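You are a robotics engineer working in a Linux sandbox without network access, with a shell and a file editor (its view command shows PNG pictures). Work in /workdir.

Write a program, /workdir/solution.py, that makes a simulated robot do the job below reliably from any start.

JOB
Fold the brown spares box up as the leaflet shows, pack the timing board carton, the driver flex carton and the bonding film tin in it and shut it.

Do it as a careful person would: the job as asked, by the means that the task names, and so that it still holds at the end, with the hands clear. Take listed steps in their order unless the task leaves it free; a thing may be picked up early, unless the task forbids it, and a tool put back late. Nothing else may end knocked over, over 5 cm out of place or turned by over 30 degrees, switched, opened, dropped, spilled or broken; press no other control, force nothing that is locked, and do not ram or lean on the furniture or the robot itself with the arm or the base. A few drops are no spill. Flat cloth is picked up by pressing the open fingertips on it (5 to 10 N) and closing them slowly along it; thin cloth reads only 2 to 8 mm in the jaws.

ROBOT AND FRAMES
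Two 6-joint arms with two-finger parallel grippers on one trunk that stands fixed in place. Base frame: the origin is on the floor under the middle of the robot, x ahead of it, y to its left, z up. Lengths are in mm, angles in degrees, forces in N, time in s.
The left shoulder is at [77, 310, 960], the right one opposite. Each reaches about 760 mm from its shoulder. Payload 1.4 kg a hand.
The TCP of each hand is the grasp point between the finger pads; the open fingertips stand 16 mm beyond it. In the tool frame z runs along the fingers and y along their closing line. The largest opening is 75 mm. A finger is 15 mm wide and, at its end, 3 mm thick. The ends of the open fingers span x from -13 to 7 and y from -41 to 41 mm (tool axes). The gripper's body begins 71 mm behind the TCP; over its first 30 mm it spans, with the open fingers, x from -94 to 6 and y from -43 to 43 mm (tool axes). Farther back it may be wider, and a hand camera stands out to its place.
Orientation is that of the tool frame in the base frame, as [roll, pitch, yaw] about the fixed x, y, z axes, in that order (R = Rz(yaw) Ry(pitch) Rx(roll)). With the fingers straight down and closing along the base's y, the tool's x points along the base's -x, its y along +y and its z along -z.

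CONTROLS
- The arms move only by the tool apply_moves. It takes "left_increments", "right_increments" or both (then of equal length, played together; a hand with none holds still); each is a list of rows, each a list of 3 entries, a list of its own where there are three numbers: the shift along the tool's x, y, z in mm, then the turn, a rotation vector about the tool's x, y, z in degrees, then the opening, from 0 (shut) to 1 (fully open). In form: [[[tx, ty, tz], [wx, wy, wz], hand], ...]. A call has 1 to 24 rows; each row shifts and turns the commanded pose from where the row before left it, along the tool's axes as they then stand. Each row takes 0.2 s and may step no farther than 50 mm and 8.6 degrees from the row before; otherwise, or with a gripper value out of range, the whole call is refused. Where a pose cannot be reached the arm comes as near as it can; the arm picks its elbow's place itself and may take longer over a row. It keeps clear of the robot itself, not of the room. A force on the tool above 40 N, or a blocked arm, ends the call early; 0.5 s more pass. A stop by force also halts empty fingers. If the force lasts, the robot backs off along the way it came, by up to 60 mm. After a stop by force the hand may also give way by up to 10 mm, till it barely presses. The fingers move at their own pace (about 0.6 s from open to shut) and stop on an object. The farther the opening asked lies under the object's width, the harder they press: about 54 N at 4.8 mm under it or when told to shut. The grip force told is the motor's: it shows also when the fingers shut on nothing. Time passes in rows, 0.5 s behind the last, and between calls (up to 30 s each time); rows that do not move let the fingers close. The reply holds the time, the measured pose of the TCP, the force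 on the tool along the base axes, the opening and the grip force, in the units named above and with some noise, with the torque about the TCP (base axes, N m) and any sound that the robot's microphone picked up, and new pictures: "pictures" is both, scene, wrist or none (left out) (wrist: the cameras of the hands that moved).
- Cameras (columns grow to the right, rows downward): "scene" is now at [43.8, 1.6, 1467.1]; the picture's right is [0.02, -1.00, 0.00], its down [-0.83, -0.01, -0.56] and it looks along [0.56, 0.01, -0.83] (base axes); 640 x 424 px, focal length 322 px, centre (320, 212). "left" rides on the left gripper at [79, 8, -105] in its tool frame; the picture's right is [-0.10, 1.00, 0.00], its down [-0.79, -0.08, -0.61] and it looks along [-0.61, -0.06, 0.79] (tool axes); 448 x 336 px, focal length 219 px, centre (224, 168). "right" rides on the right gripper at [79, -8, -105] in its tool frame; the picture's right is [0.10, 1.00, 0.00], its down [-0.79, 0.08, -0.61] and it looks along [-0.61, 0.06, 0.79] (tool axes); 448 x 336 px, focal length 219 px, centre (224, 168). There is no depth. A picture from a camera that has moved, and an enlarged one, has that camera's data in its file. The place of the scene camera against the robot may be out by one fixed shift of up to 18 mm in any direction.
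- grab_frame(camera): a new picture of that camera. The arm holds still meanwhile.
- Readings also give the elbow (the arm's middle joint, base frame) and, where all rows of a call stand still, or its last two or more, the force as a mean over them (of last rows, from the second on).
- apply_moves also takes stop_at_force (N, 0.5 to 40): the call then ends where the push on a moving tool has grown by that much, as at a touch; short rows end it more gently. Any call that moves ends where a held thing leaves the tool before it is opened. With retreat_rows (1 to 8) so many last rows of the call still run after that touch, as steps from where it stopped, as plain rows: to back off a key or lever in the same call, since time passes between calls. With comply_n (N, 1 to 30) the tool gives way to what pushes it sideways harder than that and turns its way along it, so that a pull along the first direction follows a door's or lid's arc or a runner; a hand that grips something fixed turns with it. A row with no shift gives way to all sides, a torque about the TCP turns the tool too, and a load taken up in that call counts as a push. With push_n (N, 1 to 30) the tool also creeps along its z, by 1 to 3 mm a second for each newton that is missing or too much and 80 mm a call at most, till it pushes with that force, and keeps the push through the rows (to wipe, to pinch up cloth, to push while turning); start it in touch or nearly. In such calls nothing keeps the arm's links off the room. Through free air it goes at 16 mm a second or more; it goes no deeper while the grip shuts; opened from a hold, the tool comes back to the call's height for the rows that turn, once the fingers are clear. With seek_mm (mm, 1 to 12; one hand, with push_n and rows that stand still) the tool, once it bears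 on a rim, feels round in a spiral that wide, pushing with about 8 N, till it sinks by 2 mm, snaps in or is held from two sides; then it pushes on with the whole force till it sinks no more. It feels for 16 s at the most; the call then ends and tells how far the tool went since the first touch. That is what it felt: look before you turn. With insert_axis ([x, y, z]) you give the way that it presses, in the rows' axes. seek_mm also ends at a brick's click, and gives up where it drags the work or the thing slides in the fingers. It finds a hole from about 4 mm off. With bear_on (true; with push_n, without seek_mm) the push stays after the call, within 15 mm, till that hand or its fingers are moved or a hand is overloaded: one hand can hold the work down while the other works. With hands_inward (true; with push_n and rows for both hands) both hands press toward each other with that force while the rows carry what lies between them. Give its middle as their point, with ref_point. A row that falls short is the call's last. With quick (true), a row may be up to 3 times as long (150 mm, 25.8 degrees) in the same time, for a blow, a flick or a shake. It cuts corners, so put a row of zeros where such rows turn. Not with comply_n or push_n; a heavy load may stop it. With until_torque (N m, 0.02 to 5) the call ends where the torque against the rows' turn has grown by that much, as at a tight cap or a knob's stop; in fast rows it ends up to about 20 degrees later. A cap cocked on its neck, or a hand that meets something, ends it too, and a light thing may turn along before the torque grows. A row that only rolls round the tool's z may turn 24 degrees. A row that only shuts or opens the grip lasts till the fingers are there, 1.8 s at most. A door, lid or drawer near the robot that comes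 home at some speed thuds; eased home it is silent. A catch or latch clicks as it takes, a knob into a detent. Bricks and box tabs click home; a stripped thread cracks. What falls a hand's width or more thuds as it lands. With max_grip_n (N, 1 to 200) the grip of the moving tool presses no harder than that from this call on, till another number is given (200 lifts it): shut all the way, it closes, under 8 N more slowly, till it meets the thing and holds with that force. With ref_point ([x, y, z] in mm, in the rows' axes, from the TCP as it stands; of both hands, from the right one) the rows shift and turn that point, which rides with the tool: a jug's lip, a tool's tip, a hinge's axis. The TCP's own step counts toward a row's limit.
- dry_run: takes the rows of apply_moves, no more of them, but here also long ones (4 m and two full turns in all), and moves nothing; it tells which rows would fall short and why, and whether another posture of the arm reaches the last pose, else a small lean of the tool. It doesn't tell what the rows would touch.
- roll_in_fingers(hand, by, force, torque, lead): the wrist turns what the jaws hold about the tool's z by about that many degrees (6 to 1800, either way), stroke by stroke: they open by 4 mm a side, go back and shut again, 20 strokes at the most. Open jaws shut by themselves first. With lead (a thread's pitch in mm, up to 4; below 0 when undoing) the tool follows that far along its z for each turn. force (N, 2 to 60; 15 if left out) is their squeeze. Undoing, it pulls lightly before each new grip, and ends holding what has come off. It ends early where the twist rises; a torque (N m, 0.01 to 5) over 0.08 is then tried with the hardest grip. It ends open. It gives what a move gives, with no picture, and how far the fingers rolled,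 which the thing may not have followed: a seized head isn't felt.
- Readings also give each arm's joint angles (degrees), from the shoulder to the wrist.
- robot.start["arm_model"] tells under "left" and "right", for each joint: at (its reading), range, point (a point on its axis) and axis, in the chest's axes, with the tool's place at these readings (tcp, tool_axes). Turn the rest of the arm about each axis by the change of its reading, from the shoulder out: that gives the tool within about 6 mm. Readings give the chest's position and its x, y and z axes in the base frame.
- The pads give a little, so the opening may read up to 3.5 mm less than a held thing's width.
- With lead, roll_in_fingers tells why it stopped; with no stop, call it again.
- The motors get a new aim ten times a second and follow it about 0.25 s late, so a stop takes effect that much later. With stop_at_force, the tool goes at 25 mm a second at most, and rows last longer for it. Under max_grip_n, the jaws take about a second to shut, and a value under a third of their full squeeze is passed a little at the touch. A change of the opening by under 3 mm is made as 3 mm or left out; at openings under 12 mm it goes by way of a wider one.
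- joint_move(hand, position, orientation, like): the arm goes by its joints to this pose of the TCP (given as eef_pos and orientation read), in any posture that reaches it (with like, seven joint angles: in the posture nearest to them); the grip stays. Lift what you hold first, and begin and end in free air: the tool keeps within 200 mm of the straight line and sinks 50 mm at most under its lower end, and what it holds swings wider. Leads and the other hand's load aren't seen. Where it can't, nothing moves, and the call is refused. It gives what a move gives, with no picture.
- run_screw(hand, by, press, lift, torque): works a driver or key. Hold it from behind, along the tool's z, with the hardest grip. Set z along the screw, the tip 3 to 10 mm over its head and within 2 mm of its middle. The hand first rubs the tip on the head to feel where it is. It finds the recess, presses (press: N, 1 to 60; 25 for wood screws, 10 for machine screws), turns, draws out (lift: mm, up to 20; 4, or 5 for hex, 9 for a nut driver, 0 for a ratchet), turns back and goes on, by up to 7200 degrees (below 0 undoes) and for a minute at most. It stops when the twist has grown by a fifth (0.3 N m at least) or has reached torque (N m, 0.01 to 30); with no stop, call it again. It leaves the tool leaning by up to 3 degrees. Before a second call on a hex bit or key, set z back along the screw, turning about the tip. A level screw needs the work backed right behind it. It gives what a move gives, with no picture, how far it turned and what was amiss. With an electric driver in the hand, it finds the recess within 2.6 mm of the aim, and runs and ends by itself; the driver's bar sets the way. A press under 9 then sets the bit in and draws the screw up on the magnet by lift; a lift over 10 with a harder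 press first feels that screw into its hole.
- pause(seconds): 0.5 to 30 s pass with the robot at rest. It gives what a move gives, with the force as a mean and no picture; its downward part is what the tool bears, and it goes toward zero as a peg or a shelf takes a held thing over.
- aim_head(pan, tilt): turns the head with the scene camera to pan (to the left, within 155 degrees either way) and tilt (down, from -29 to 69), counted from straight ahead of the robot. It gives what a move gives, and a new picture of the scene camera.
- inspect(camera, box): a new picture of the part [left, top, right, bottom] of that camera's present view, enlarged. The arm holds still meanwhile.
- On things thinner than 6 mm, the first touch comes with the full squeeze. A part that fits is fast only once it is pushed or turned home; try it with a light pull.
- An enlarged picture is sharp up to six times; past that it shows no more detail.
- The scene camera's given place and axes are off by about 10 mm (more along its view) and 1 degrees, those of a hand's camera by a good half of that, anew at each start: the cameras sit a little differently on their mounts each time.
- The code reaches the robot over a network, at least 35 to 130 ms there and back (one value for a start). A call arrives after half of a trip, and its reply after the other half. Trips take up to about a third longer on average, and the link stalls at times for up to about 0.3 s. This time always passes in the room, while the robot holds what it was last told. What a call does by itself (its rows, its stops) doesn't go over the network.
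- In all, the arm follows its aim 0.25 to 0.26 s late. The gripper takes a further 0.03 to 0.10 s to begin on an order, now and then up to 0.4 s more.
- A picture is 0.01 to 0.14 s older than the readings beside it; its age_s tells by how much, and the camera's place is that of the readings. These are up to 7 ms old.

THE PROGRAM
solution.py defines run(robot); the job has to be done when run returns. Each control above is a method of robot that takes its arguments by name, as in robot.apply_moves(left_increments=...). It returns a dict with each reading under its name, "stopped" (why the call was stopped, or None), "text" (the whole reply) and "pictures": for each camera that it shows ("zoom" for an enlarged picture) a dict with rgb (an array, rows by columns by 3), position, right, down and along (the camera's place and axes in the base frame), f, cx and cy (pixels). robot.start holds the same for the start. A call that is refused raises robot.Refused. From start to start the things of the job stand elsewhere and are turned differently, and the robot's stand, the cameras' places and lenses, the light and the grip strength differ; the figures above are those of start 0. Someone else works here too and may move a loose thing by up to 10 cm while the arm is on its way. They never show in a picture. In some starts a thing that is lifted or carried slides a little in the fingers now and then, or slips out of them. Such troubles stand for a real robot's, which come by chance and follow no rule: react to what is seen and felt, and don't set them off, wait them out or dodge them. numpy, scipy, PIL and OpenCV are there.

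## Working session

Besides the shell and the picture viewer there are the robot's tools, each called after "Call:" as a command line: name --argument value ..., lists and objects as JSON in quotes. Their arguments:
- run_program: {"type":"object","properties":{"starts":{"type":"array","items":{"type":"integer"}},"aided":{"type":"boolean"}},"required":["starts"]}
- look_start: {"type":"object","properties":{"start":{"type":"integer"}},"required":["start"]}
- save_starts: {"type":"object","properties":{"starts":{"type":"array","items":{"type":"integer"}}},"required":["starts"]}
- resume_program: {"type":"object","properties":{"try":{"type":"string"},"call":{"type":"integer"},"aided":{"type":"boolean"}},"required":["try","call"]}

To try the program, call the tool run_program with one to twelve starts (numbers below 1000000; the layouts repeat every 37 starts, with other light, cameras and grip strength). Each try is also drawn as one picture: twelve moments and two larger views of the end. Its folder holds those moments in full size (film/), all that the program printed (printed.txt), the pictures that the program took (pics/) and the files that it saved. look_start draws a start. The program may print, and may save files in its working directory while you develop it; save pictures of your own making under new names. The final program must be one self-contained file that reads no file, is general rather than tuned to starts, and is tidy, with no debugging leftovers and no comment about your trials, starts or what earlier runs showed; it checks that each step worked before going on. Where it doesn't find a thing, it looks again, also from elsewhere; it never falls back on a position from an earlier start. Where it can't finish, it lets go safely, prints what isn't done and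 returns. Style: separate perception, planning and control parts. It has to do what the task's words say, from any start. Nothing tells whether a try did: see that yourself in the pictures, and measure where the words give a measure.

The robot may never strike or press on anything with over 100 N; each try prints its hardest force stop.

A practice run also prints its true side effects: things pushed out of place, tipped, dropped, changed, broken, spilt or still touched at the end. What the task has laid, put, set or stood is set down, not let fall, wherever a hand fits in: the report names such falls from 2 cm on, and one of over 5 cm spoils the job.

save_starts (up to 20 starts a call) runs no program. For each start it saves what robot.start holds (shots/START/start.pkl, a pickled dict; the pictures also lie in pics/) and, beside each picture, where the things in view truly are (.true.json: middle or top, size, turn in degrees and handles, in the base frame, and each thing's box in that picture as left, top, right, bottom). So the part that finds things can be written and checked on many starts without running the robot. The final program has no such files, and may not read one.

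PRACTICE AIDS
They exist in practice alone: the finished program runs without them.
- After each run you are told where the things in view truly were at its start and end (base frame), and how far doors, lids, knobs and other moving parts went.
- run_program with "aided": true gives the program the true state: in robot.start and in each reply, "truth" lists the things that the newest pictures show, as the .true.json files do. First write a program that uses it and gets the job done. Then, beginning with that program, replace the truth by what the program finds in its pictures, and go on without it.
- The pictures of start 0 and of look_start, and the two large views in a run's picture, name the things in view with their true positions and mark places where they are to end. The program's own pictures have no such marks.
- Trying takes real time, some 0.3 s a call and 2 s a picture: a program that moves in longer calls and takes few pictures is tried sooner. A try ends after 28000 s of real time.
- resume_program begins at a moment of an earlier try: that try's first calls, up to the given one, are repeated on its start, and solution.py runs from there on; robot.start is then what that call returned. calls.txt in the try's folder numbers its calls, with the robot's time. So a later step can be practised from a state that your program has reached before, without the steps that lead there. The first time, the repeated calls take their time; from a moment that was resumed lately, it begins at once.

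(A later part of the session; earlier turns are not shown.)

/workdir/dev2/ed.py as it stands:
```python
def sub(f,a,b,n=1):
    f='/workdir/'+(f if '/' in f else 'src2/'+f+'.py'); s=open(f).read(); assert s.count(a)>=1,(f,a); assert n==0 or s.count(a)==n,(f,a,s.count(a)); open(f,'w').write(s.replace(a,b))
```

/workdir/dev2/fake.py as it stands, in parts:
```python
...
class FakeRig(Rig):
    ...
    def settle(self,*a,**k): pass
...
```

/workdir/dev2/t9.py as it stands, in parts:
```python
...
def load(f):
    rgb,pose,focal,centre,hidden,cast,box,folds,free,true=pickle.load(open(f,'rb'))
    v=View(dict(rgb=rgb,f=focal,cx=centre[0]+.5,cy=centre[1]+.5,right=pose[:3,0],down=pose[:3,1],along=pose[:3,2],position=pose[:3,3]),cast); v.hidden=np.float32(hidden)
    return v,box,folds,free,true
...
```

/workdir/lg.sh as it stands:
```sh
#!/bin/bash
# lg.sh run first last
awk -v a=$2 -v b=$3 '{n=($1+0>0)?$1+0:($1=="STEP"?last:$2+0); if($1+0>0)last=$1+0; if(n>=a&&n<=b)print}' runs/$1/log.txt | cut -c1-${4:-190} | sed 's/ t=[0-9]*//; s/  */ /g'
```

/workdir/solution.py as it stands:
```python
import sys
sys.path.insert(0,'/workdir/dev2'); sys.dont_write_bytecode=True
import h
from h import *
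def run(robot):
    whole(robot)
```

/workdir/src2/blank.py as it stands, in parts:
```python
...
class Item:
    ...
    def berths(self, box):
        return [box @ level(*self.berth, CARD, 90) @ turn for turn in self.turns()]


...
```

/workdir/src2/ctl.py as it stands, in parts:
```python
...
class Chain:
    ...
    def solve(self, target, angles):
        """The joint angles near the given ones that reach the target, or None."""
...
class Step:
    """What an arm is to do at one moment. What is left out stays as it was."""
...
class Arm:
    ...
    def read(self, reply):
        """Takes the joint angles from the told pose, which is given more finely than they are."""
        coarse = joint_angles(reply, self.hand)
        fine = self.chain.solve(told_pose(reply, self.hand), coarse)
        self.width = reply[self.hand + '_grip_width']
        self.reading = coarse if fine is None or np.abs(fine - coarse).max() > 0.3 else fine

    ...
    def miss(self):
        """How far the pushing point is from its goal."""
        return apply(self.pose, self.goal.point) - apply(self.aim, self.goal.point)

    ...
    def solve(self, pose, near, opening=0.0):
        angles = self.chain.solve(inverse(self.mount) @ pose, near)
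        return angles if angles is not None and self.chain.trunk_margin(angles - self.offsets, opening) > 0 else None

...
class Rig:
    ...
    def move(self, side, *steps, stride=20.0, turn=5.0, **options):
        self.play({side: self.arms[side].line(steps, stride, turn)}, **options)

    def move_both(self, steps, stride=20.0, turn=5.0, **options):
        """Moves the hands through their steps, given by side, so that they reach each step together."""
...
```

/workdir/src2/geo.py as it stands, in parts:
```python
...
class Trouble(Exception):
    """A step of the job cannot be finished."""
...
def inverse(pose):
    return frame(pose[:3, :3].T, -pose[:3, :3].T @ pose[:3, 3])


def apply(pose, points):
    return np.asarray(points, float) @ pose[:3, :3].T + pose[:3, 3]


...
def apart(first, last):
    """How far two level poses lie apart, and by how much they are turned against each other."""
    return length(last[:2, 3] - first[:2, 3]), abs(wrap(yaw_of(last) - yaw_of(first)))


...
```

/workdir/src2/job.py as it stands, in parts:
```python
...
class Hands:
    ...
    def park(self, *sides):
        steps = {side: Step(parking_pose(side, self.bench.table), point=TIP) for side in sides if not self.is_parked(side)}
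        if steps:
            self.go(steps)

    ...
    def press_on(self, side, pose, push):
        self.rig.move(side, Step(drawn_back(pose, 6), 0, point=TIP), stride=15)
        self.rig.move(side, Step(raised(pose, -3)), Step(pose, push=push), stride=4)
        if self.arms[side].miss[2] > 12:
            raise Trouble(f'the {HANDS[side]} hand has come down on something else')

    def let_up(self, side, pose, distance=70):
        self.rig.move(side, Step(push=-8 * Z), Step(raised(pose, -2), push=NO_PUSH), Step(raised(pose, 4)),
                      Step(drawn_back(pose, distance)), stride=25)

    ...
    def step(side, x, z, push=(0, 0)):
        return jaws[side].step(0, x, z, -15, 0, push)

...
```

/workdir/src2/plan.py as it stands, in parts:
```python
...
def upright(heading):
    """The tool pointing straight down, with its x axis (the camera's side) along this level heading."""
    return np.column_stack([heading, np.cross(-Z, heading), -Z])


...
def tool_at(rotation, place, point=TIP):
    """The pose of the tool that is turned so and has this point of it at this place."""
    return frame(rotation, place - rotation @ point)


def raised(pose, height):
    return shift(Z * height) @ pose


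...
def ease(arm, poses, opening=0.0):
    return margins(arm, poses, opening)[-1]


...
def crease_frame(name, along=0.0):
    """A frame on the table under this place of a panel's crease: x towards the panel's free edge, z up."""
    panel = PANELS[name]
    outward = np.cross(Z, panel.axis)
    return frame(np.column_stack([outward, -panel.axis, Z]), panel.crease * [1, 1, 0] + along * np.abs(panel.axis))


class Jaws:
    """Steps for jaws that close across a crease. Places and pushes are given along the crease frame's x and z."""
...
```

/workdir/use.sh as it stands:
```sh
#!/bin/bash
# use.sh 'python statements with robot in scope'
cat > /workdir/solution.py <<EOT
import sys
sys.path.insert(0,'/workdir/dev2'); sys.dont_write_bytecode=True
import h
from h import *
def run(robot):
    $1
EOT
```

```bash
cd /workdir; ./lg.sh 079_start3 433 455 150; ./lg.sh 079_start2 486 490 150 | head -0; for s in 0 1 2 4 5 9 17; do awk '/STEP 13/{f=1} /STEP 14/{f=0} f' runs/079_start$s/log.txt | grep -E "pick:556|set_down:57[1-5]" | sed -E 's/ t=[0-9]+//; s/\([^)]*\)//; s/  */ /g; s/F\[[^]]*\]//; s/^[0-9]+ //' | tr '\n' ';' | cut -c1-330; echo; done
```

```text
433 pick:544 (418,-14,-54) |r [232 -41 57] miss[1 -0 1] F[-0 0 -1] w75.0
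 ITEM 434 pick:545 bonding film tin True [-1.9 -8.7] 0.6 z 749.0 0
435 pick:552 (418,-14,-54) |r [235 -36 29] miss[-0 1 2] F[-0 -1 0] w60.0
436 pick:553 (418,-14,-54) |r [237 -39 26] miss[1 -2 -2] F[0 1 -0] w60.0
437 pick:553 (418,-14,-54) |r [238 -38 26] miss[2 -1 -1] F[-0 -1 -0] w60.0
438 pick:553 (418,-14,-54) |r [235 -38 26] miss[-0 -1 -1] F[1 1 1] w60.0
439 pick:553 (418,-14,-54) |r [236 -35 27] miss[0 2 -0] F[1 -0 0] w60.0
440 pick:554 (418,-14,-54) |r [234 -36 6] miss[-2 1 0] F[-0 -0 -2] w60.0
441 pick:556 (418,-14,-54) |r [233 -37 3] miss[-3 0 -2] F[-0 1 -0] w44.2
442 set_down:566 (418,-14,-54) |r [36 -27 65] miss[-0 -1 2] F[-0 -0 0] w44.2
443 set_down:568 (418,-14,-54) |r [34 -29 30] miss[-2 -3 -2] F[-0 -0 1] w44.2
444 set_down:569 (418,-14,-54) |r [34 -26 31] miss[-2 0 -2] F[-0 -2 1] w44.2
445 set_down:569 (418,-14,-54) |r [35 -27 31] miss[-1 -1 -1] F[-1 2 1] w44.2
446 set_down:569 (418,-14,-54) |r [37 -27 31] miss[1 -1 -1] F[0 1 1] w44.2
447 set_down:569 (418,-14,-54) |r [37 -25 32] miss[1 1 0] F[-0 -0 1] w44.2
448 set_down:570 (418,-14,-54) |r [35 -30 5] miss[-1 -4 -2] F[-0 -0 -2] w44.2
449 set_down:573 (418,-14,-54) |r [35 -30 5] miss[-1 -4 -3] F[0 0 1] w58.2
450 set_down:575 (418,-14,-54) |r [36 -25 67] miss[-0 1 1] F[0 0 1] w58.2
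451 pack:521 (418,-14,-54) |r [261 -366 202] miss[1 -1 -2] F[-2 -1 0] w58.2
 LOOK 453 pack:521 share 0.96 [-0.9 -6.7] -2.0
 ITEM 454 find_item:480 bonding film tin True [ 2.2 -6.8] 0.9 z 752.0 0
STEP 14 pack the bonding fil call 454 (418,-14,-54) Rfe=90 Rs=89 Lfe=90 top=85 front=89 inner=94 Ls=89 Rbe=90 Lbe=87 back=30 Rw=90 Lw=90 flap=50
455 take_wall:57 (418,-14,-54) |r [-2 -67 65] miss[-2 -2 -1] F[0 -0 -0] w40.2
pick:556 |r [245 -44 6] miss[0 0 0]  w43.9;set_down:573 |r [34 -28 9] miss[-2 -2 0]  w58.0;set_down:575 |r [35 -26 66] miss[-1 -0 -0]  w58.0;

pick:556 |r [254 -88 6] miss[-0 -0 2]  w44.2;set_down:573 |r [36 -30 5] miss[-0 -4 -2]  w58.1;set_down:575 |r [37 -29 60] miss[1 -3 -5]  w58.1;

pick:556 |r [169 -202 4] miss[-0 -1 -1]  w44.1;set_down:573 |r [35 -30 7] miss[-1 -4 -1]  w58.2;set_down:575 |r [39 -24 66] miss[3 2 -0]  w58.2;

pick:556 |r [175 -172 3] miss[-1 -3 -1]  w44.4;set_down:573 |r [36 -29 6] miss[-0 -3 -0]  w58.2;set_down:575 |r [36 -28 64] miss[-0 -2 -1]  w58.2;

pick:556 |r [257 -155 4] miss[-2 2 -0]  w44.2;set_down:573 |r [35 -29 6] miss[-1 -3 -0]  w58.3;set_down:575 |r [36 -28 63] miss[-0 -2 -2]  w58.3;

pick:556 |r [219 -107 5] miss[0 0 -1]  w44.0;set_down:573 |r [36 -32 6] miss[0 -6 -2]  w58.0;set_down:575 |r [37 -27 67] miss[1 -1 1]  w58.0;

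pick:556 |r [257 -125 3] miss[0 -1 -1]  w44.3;set_down:573 |r [37 -30 4] miss[1 -4 -3]  w58.3;set_down:575 |r [37 -29 63] miss[1 -3 -2]  w58.3;
```

```bash
cd /workdir/dev2; python3 - <<'E'
from ed import sub
sub('blank',"(50, 46), (36, 29), 90)","(50, 46), (36, 32), 90)")
sub('blank',"(46, 46), (36, -26), 30)","(46, 46), (36, -22), 30)")
sub('job','''    rig.move(side, grasp.step(target, 4), grasp.step(target, -1, push=2), stride=7)
    if arm.miss[2] > 9:
        raise Trouble(f'the {item.name} has met something')
''','''    rig.move(side, grasp.step(target, 6), stride=7)
    if arm.miss[2] < 6:
        rig.settle(side, within=2)
    rig.move(side, grasp.step(target, -1, push=2), stride=4)
    if arm.miss[2] > 9:
        raise Trouble(f'the {item.name} has met something')
''')
sub('bench','''        """Whether the item, when last seen, lay in its place in the box."""
        offsets = [apart(self.items[item], berth) for berth in item.berths(self.box)]
        return any(distance < 10 and (item.round or turn < 12) for distance, turn in offsets)
''','''        """Whether the item, when last seen, lay in its place in the box, clear of where the flap and the wings come down."""
        x, y, _ = apply(inverse(self.box) @ self.items[item], item.points).T
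        offsets = [apart(self.items[item], berth) for berth in item.berths(self.box)]
        in_place = any(distance < 10 and (item.round or turn < 12) for distance, turn in offsets)
        return in_place and y.min() > -53 and np.abs(x).max() < 78
''')
sub('job','''    steps = {}
    for side, poses in stroke.items():
        steps[side] = [Step(raised(poses[0], 5)), Step(poses[0], push=-7 * Z)]
''','''    hands.rig.move_both({side: [Step(raised(poses[0], -3))] for side, poses in stroke.items()}, stride=4)
    steps = {}
    for side, poses in stroke.items():
        steps[side] = [Step(poses[0], push=-7 * Z)]
''')
sub('job','''    """Presses the lid's front edge down flush with the top of the front wall."""
''','''    """Presses the lid's front edge down flush with the top of the front wall, and then that wall down into its slots."""
''')
sub('job','''    hands.rig.move(RIGHT, middle(-12, 50, -8, 16), middle(20, 100, -30, 16))
''','''    hands.rig.move(RIGHT, middle(-12, 50, -8, 16), middle(-12, 70, -8, 16))
    hands.park(LEFT)
    seam = hands.bench.box @ tool_at(upright(-Y), np.array([0, -62, 48.0]))
    hands.rig.move(RIGHT, Step(raised(seam, 14), 40), turn=7.5)
    hands.rig.settle(RIGHT, within=2)
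    hands.press_on(RIGHT, seam, -16 * Z)
    height = hands.arms[RIGHT].miss[2]
    hands.let_up(RIGHT, seam, 50)
    if height > 6:
        raise Trouble('something keeps the lid up')
''')
E
cat > /tmp/k.py <<'E'
import sys,pickle; sys.path.insert(0,'/workdir/src2'); sys.dont_write_bytecode=True
from job import *
np.set_printoptions(precision=0,suppress=True)
for r in (3,0,1,4):
  H,n,T=pickle.load(open(f'/workdir/runs/079_start{r}/s15.pkl','rb'))
  a=H.arms[RIGHT]; B=H.bench.box
  p=Jaws(B@crease_frame('front'),-1).step(0,-12,70,-8,16).pose
  print(r,a.solve(p,a.chain.zero),(inverse(B)@p)[:3,0])
  for h in (Y,-Y):
    s=B@tool_at(upright(h),np.array([0,-62,48.])); print('   ',h,a.solve(s,a.chain.zero),ease(a,[s],40))
print(a.chain.low,a.chain.high)
E
python3 /tmp/k.py; sed -n 1,60p fake.py
```

```text
3 [20. 47. 74. 57. 82. 20.] [-1. -0.  0.]
    [0. 1. 0.] [ 19.  39.  94.  48.  90. 108.] 9.426397475458856
    [-0. -1. -0.] [ 30.  46.  80.  54.  90. -61.] 32.43481889786226
0 [22. 39. 88. 51. 82. 23.] [-1.  0.  0.]
    [0. 1. 0.] [ 21.  32. 105.  44.  90. 112.] 6.391875953808324
    [-0. -1. -0.] [ 33.  40.  91.  49.  90. -57.] 38.56822933101995
1 [20. 43. 82. 53. 82. 19.] [-1.  0.  0.]
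    [0. 1. 0.] [ 19.  36. 100.  45.  90. 108.] 10.057563453281091
    [-0. -1. -0.] [ 30.  43.  88.  50.  89. -61.] 37.538847676407066
4 [20. 40. 87. 51. 82. 22.] [-1.  0.  0.]
    [0. 1. 0.] [ 19.  32. 104.  44.  90. 110.] 2.970282340541729
    [-0. -1. -0.] [ 31.  40.  91.  49.  90. -58.] 38.50577917287963
[-148.  -88.    2.  -88.    2. -118.] [173. 118. 175.  88. 178. 118.]
"""Kinematic stand-in: runs job steps with nominal perception; reports margins."""
import sys,pickle,json,glob,time; sys.path.insert(0,'/workdir/src2'); sys.dont_write_bytecode=True
import job,plan; from job import *
np.set_printoptions(precision=1,suppress=True,linewidth=200)
def _segd(a,b,c,d):
    t=np.linspace(0,1,8)[:,None]; P=a+(b-a)*t; Q=c+(d-c)*t
    return np.linalg.norm(P[:,None]-Q[None],axis=2).min()
def _caps(ch,q):
    pose,p,ax=ch.links(q); T=lambda v:apply(pose,v)
    return [(p[2],p[3],45),(p[3],p[4],55),(p[4],p[5],50),(p[5],T([-44,0,-96]),47),(T([-21,0,-70]),T([0,0,0]),16),(T([79,0,-105]),T([30,0,-120]),18)]
def gap(arms,ql,qr):
    A=_caps(arms[LEFT].chain,ql);B=_caps(arms[RIGHT].chain,qr)
    G=np.array([[_segd(a[0],a[1],b[0],b[1])-a[2]-b[2] for b in B] for a in A])
    return round(G.min()),tuple(map(int,np.unravel_index(G.argmin(),G.shape)))
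def who():
    f=sys._getframe(2)
    while f.f_back and (f.f_code.co_filename.endswith(('ctl.py','fake.py')) or f.f_code.co_name in('go','approach','park','press_on','let_up')): f=f.f_back
    return f'{f.f_code.co_name}:{f.f_lineno}'
class FakeRig(Rig):
    def play(self,paths,**o):
        for k in range(max(map(len,paths.values()))):
            n=1
            for side,path in paths.items():
                a=self.arms[side]; st=path[min(k,len(path)-1)]; c=a.command_for(st); n=max(n,a.rows_needed(c)); a.command=c
                a.reading=a.command-(a.lead+a.trim+a.chain.torques(st.angles,st.point,st.push)/STIFFNESS)
                a.width=max(float(st.opening),self.held.get(side,0))
                if st.opening>self.held.get(side,0)+5: self.held[side]=0
                for q in (a.command,a.reading):
                    m=np.minimum(q-a.chain.low,a.chain.high-q); self.low('joint',round(m.min(),1),a.hand[0]+str(m.argmin())); self.low('elbow',round(q[2]),a.hand[0])
                    self.low('trunk',round(a.chain.trunk_margin(q,st.opening)),a.hand[0])
                self.low('table',apply(a.aim,cuboid((-94,6),(-43,43),(-71,-101)).tolist()+CAMERA_ARM.tolist())[:,2].min()-740,a.hand[0])
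                if self.bench.room: self.low('leaf',self.bench.room.short_of_leaflet(np.vstack(a.solids()[2:])).min(),a.hand[0])
            L,R=self.arms[LEFT],self.arms[RIGHT]
            if length(L.aim[:3,3]-R.aim[:3,3])<350: self.low('gap',*min(gap(self.arms,L.command,R.command),gap(self.arms,L.reading,R.reading)))
            self.clock+=.2*n
        self.clock+=.7; self.clicks+=1
    def low(self,k,v,w):
        if k not in self.worst or v<self.worst[k][0]: self.worst[k]=(v,w,who())
    def settle(self,*a,**k): pass
    def steer(self,side,*steps,**k): self.move(side,*steps,stride=6)
    def wait(self,s): self.clock+=s
    def synchronise(self,s): pass
    def grip(self,side,f,t,w): self.held[side]=t; self.move(side,Step(opening=0))
    def check_grip(self,*a): pass
    def hand_view(self,s): return None
    def report(self,tag):
        lim=dict(joint=6,elbow=38,trunk=15,table=25,gap=12,leaf=30)
        print(f'{tag[:22]:22s} t={self.clock:.0f}',' '.join(f'{k}={float(v):.0f}:{w}@{c}'.replace(', ',',') for k,(v,w,c) in sorted(self.worst.items()) if v<lim[k])); self.worst={}
class FakeBench(Bench):
    def find_box(s,*a,**k): pass
    def box_has_moved(s): return False
    def find_item(s,i): return True
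    def spot_item(s,*a): return True
class R:
    def __init__(s,st): s.start=st
LEAF={}
def fake(n,leaf=None):
    st=pickle.load(open(f'/workdir/shots/{n}/start.pkl','rb')); h=Hands(R(st)); g=h.rig; g.__class__=FakeRig; g.worst={}; g.held={}; b=g.bench=h.bench; b.__class__=FakeBench
    T=json.load(open(glob.glob(f'/workdir/shots/{n}/pics/*scene.true.json')[0])); T=T if isinstance(T,list) else T['things']; T={t['name']:t for t in T}
    P=lambda t:level(*t['centre'][:2],740,t['yaw'])
```

```bash
cd /workdir/dev2; python3 - <<'E'
from ed import sub
sub('job','''    hands.rig.move(RIGHT, Step(raised(seam, 14), 40), turn=7.5)
    hands.rig.settle(RIGHT, within=2)
    hands.press_on(RIGHT, seam, -16 * Z)
    height = hands.arms[RIGHT].miss[2]
    hands.let_up(RIGHT, seam, 50)
    if height > 6:
        raise Trouble('something keeps the lid up')
''','''    hands.rig.move(RIGHT, Step(raised(seam, 18), 0), turn=7.5)
    hands.rig.settle(RIGHT, within=2)
    hands.press_on(RIGHT, seam, -16 * Z)
    hands.let_up(RIGHT, seam, 50)
''')
sub('job',"""        if self.arms[side].miss[2] > 12:
            raise Trouble(f'the {HANDS[side]} hand has come down on something else')""","""        if self.arms[side].miss[2] > 7:
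            raise Trouble(f'what the {HANDS[side]} hand presses on does not go down')""")
E
cd ..; grep -h -E "fold_side:18[0-9]|fold_ears:2[0-9][0-9]" runs/079*/log.txt | grep -E "F\[[^]]* -(1[0-9]|2[0-9]|9) *\]" | sed -E 's/.*miss\[[^ ]* +[^ ]* +([^]]*)\].*/\1/' | sort -n | uniq -c | tr '\n' ';'; ./use.sh 'H=begin(robot,"071_start15/s14"); job.TRIES=1; steps([15])'
```

```text
      4 -2;      6 -1;      9 -0;      2 0;      7 1;      2 2;
```

Call:
resume_program --try "071_start15" --call 406 --aided true

```text
start 15: the program ran to its end; ended at 818 s after 48 calls; force stops 0; side effects: none; picture: runs/080_start15/film.png
truly, at the start (base frame, mm): brown spares box middle [364.0, 15.0, 741.0], turned -115.0 degrees; timing board carton middle [358.0, 327.0, 749.0], turned 93.0 degrees; brown spares box inside top [365.0, 15.0, 743.0], turned -115.0 degrees; driver flex carton middle [248.0, -142.0, 749.0], turned -71.0 degrees; bonding film tin middle [378.0, -175.0, 749.0], turned -90.0 degrees; brown spares box left front ear middle [324.0, 154.0, 741.0], turned to -0.0 degrees (shut 90.0, open 0.0); brown spares box left side middle [410.0, 114.0, 741.0], turned to 0.0 degrees (shut 90.0, open 0.0); brown spares box front wall middle [280.0, 54.0, 741.0], turned to -0.0 degrees (shut 90.0, open 0.0); brown spares box wall top middle [257.0, 65.0, 741.0], turned to -0.0 degrees (shut 90.0, open 0.0); brown spares box inner wall middle [234.0, 76.0, 741.0], turned to 0.0 degrees (shut 90.0, open 0.0); brown spares box left back ear middle [492.0, 76.0, 741.0], turned to 0.0 degrees (shut 90.0, open 0.0); brown spares box right side middle [318.0, -84.0, 741.0], turned to 0.0 degrees (shut 90.0, open 0.0); brown spares box right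 front ear middle [232.0, -44.0, 741.0], turned to -0.0 degrees (shut 90.0, open 0.0); brown spares box right back ear middle [400.0, -122.0, 741.0], turned to 0.0 degrees (shut 90.0, open 0.0); brown spares box back wall middle [447.0, -23.0, 741.0], turned to -0.0 degrees (shut 90.0, open 0.0); brown spares box left lid wing middle [569.0, 29.0, 741.0], turned to 0.0 degrees (shut 90.0, open 0.0)
truly, at the end (base frame, mm): brown spares box middle [411.0, -73.0, 741.0], turned -1.0 degrees; timing board carton middle [367.0, -67.0, 752.0], turned 89.0 degrees; brown spares box inside top [411.0, -72.0, 743.0], turned -1.0 degrees; driver flex carton middle [449.0, -40.0, 752.0], turned -2.0 degrees; brown spares box wall top middle [410.0, -139.0, 787.0], turned to 83.4 degrees (shut 90.0, open 0.0); brown spares box front wall middle [410.0, -143.0, 764.0], turned to 89.4 degrees (shut 90.0, open 0.0); brown spares box inner wall middle [410.0, -136.0, 765.0], turned to 95.8 degrees (shut 90.0, open 0.0); brown spares box lid flap middle [410.0, -131.0, 767.0], turned to 85.9 degrees (shut 90.0, open 0.0); brown spares box left side middle [324.0, -72.0, 764.0], turned to 89.3 degrees (shut 90.0, open 0.0); brown spares box left lid wing middle [329.0, -67.0, 769.0], turned to 89.9 degrees (shut 90.0, open 0.0)
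truly, parts that move: brown spares box left front ear turns from 90 (shut) to 0 (open) degrees: -0 at the start, -0 to 89.6 on the way, 89.6 at the end; brown spares box left side turns from 90 (shut) to 0 (open) degrees: 0 at the start, 0 to 89.3 on the way, 89.3 at the end; brown spares box front wall turns from 90 (shut) to 0 (open) degrees: -0 at the start, -0 to 90.5 on the way, 89.4 at the end; brown spares box wall top turns from 90 (shut) to 0 (open) degrees: -0 at the start, -0 to 87.2 on the way, 83.4 at the end; brown spares box inner wall turns from 90 (shut) to 0 (open) degrees: 0 at the start, 0 to 95.8 on the way, 95.8 at the end; brown spares box left back ear turns from 90 (shut) to 0 (open) degrees: 0 at the start, 0 to 90.1 on the way, 89.3 at the end; brown spares box right side turns from 90 (shut) to 0 (open) degrees: 0 at the start, 0 to 89.3 on the way, 89.3 at the end; brown spares box right front ear turns from 90 (shut) to 0 (open) degrees: -0 at the start, -0 to -0 on the way, -0 at the end
15 shut the box call 454 t=817 (411,-73,-1) Lfe=90 Ls=89 front=89 top=83 inner=96 Lbe=89 Rs=89 Rfe=90 Rbe=89 back=87 Lw=90 Rw=89 lid=94 flap=86
```

```bash
cd /workdir; ./lg.sh 080_start15 443 454 200; grep -E " top=| inner=" runs/080_start15/log.txt | cut -c1-110
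```

```text
443 press_lid:665 (411,-73,-1) |r [-1 -60 47] miss[-1 -3 0] F[-1 -0 -13] w14.9
444 press_lid:668 (411,-73,-1) |l [-14 28 106] miss[-2 2 -1] F[-0 1 0] w58.6
445 press_lid:669 (411,-73,-1) |r [0 -59 68] miss[0 -2 -2] F[1 -0 2] w15.0
446 press_lid:670 (411,-73,-1) |l [-156 509 207] miss[-1 5 3] F[-1 -0 -1] w58.6
447 press_lid:672 (411,-73,-1) |r [0 -64 64] miss[0 -2 -2] F[-2 -0 2] w0.0
448 press_lid:673 (411,-73,-1) |r [-0 -63 65] miss[-0 -1 -1] F[-1 -1 0] w0.0
449 press_lid:674 (411,-73,-1) |r [1 -62 54] miss[1 -0 0] F[2 -0 -0] w0.0
450 press_lid:674 (411,-73,-1) |r [1 -61 46] miss[1 1 -2] F[-0 -0 -11] w0.0
451 press_lid:675 (411,-73,-1) |r [2 -62 96] miss[2 -0 -2] F[2 0 1] w0.0
452 shut_box:599 (411,-73,-1) |r [-163 -375 205] miss[-1 0 1] F[-0 0 -0] w0.0
 LOOK 454 shut_box:599 share 0.81 [ 6.3 10.6] 1.0 back 91/87 lid 87/94 flap 64/86
STEP 15 shut the box call 454 (411,-73,-1) Lfe=90 Ls=89 front=89 top=83 inner=96 Lbe=89 Rs=89 Rfe=90 Rbe=89 back=87 Lw=90 Rw=89 lid=94 flap=86
407 take_wall:57 t=744 Lfe=90 Ls=89 front=89 top=87 inner=92 Lbe=83 Rs=89 Rfe=90 Rbe=90 back=29 Lw=90 Rw=89 fl
420 swing_lid_over:617 t=760 inner=94 (413,-68,-1,tilt 1) |l [-3 248 46] miss[-3 -1 0] F[-1 -0 -1] w0.0
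424 swing_lid_over:625 t=771 top=84 (412,-69,-1) |r [-2 -72 33] miss[-2 -2 -3] F[1 3 -1] w25.1
440 tuck_flap:648 t=789 inner=96 lid=79 flap=107 (412,-72,-1) |l [-3 32 51] miss[-5 0 -5] F[1 -5 -9] w58.4 |r 
STEP 15 shut the box call 454 t=817 (411,-73,-1) Lfe=90 Ls=89 front=89 top=83 inner=96 Lbe=89 Rs=89 Rfe=90 Rbe
```

```bash
cd /workdir/dev2; python3 - <<'E'
from ed import sub
sub('job',"hands.press_on(RIGHT, seam, -16 * Z)","hands.press_on(RIGHT, seam, -30 * Z)")
E
```

```text
(no output)
```

Call:
resume_program --try "071_start15" --call 406 --aided true

```text
start 15: the program ran to its end; ended at 817 s after 46 calls; force stops 0; side effects: none; picture: runs/081_start15/film.png
truly, at the start (base frame, mm): brown spares box middle [364.0, 15.0, 741.0], turned -115.0 degrees; timing board carton middle [358.0, 327.0, 749.0], turned 93.0 degrees; brown spares box inside top [365.0, 15.0, 743.0], turned -115.0 degrees; driver flex carton middle [248.0, -142.0, 749.0], turned -71.0 degrees; bonding film tin middle [378.0, -175.0, 749.0], turned -90.0 degrees; brown spares box left front ear middle [324.0, 154.0, 741.0], turned to -0.0 degrees (shut 90.0, open 0.0); brown spares box left side middle [410.0, 114.0, 741.0], turned to 0.0 degrees (shut 90.0, open 0.0); brown spares box front wall middle [280.0, 54.0, 741.0], turned to -0.0 degrees (shut 90.0, open 0.0); brown spares box wall top middle [257.0, 65.0, 741.0], turned to -0.0 degrees (shut 90.0, open 0.0); brown spares box inner wall middle [234.0, 76.0, 741.0], turned to 0.0 degrees (shut 90.0, open 0.0); brown spares box left back ear middle [492.0, 76.0, 741.0], turned to 0.0 degrees (shut 90.0, open 0.0); brown spares box right side middle [318.0, -84.0, 741.0], turned to 0.0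 degrees (shut 90.0, open 0.0); brown spares box right front ear middle [232.0, -44.0, 741.0], turned to -0.0 degrees (shut 90.0, open 0.0); brown spares box right back ear middle [400.0, -122.0, 741.0], turned to 0.0 degrees (shut 90.0, open 0.0); brown spares box back wall middle [447.0, -23.0, 741.0], turned to -0.0 degrees (shut 90.0, open 0.0); brown spares box left lid wing middle [569.0, 29.0, 741.0], turned to 0.0 degrees (shut 90.0, open 0.0)
truly, at the end (base frame, mm): brown spares box middle [414.0, -75.0, 741.0], turned -1.0 degrees; timing board carton middle [370.0, -69.0, 752.0], turned 90.0 degrees; brown spares box inside top [414.0, -73.0, 743.0], turned -1.0 degrees; driver flex carton middle [451.0, -39.0, 752.0], turned -1.0 degrees; brown spares box wall top middle [413.0, -141.0, 787.0], turned to 89.9 degrees (shut 90.0, open 0.0); brown spares box front wall middle [413.0, -144.0, 764.0], turned to 89.4 degrees (shut 90.0, open 0.0); brown spares box inner wall middle [413.0, -138.0, 764.0], turned to 90.7 degrees (shut 90.0, open 0.0); brown spares box lid flap middle [413.0, -133.0, 766.0], turned to 84.1 degrees (shut 90.0, open 0.0); brown spares box left side middle [327.0, -74.0, 764.0], turned to 89.3 degrees (shut 90.0, open 0.0); brown spares box left lid wing middle [332.0, -70.0, 768.0], turned to 89.9 degrees (shut 90.0, open 0.0)
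truly, parts that move: brown spares box left front ear turns from 90 (shut) to 0 (open) degrees: -0 at the start, -0 to 89.6 on the way, 89.6 at the end; brown spares box left side turns from 90 (shut) to 0 (open) degrees: 0 at the start, 0 to 89.3 on the way, 89.3 at the end; brown spares box front wall turns from 90 (shut) to 0 (open) degrees: -0 at the start, -0 to 90.5 on the way, 89.4 at the end; brown spares box wall top turns from 90 (shut) to 0 (open) degrees: -0 at the start, -0 to 89.9 on the way, 89.9 at the end; brown spares box inner wall turns from 90 (shut) to 0 (open) degrees: 0 at the start, 0 to 95.8 on the way, 90.7 at the end; brown spares box left back ear turns from 90 (shut) to 0 (open) degrees: 0 at the start, 0 to 90.1 on the way, 89.3 at the end; brown spares box right side turns from 90 (shut) to 0 (open) degrees: 0 at the start, 0 to 89.3 on the way, 89.3 at the end; brown spares box right front ear turns from 90 (shut) to 0 (open) degrees: -0 at the start, -0 to -0 on the way, -0 at the end
15 shut the box call 452 t=816 (414,-75,-1) Lfe=90 Ls=89 front=89 top=90 inner=91 Lbe=89 Rs=89 Rfe=90 Rbe=89 back=87 Lw=90 Rw=89 lid=94 flap=84
```

```bash
cd /workdir; ./lg.sh 081_start15 446 456 200
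```

```text
446 press_lid:672 (414,-75,-1) |r [-0 -62 65] miss[-0 -0 -1] F[-3 -1 1] w0.0
447 press_lid:674 (414,-75,-1) |r [-0 -63 55] miss[-0 -1 1] F[-0 1 0] w0.0
448 press_lid:674 top=90 inner=91 flap=84 (414,-75,-1) |r [-1 -62 45] miss[-1 -0 -3] F[-1 -1 -24] w0.0
449 press_lid:675 (414,-75,-1) |r [-1 -63 96] miss[-1 -1 -2] F[2 -0 1] w0.0
450 shut_box:599 (414,-75,-1) |r [-168 -375 205] miss[-2 -2 1] F[-2 1 -0] w0.0
 LOOK 452 shut_box:599 share 0.81 [ 6.2 10.6] 1.7 back 90/87 lid 90/94 flap 60/84
STEP 15 shut the box call 452 (414,-75,-1) Lfe=90 Ls=89 front=89 top=90 inner=91 Lbe=89 Rs=89 Rfe=90 Rbe=89 back=87 Lw=90 Rw=89 lid=94 flap=84
```

```bash
cd /workdir; cat > dev2/build.py <<'E'
"""Joins src2 into one file: build.py OUT"""
import re,sys
HEAD='''"""Folds the brown spares box, packs the two cartons and the tin in it, and shuts it.

The arms are soft and their readings are off, so the program first learns their errors from pictures of the flat
blank. It then follows the leaflet: sides, ears, rolled front wall, back wall, the lid's wings and flap, packing,
shutting. Each step is checked by sight or by feel, and tried again if it has gone wrong.

Parts: geometry, the box's model, perception, control, what is known of the table, planning, the job.
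"""
'''
parts=[]
for n in 'geo blank see ctl bench plan job'.split():
    s=open(f'/workdir/src2/{n}.py').read()
    parts.append(re.sub(r'^from \w+ import \*\n+','',s).rstrip('\n'))
open(sys.argv[1],'w').write(HEAD+'\n'+'\n\n\n'.join(parts)+'\n')
E
python3 dev2/build.py tmp/final.py; wc tmp/final.py; awk 'length>120' tmp/final.py | wc -l; awk 'length>130' tmp/final.py | wc -l; python3 -m pyflakes tmp/final.py 2>&1 | head; python3 -c "import ast;ast.parse(open('tmp/final.py').read())"; ./use.sh 'whole(robot)'; cp -r src2 old/src2_082
```

```text
  2215  12668 106458 tmp/final.py
30
1
python3.13: No module named pyflakes
```

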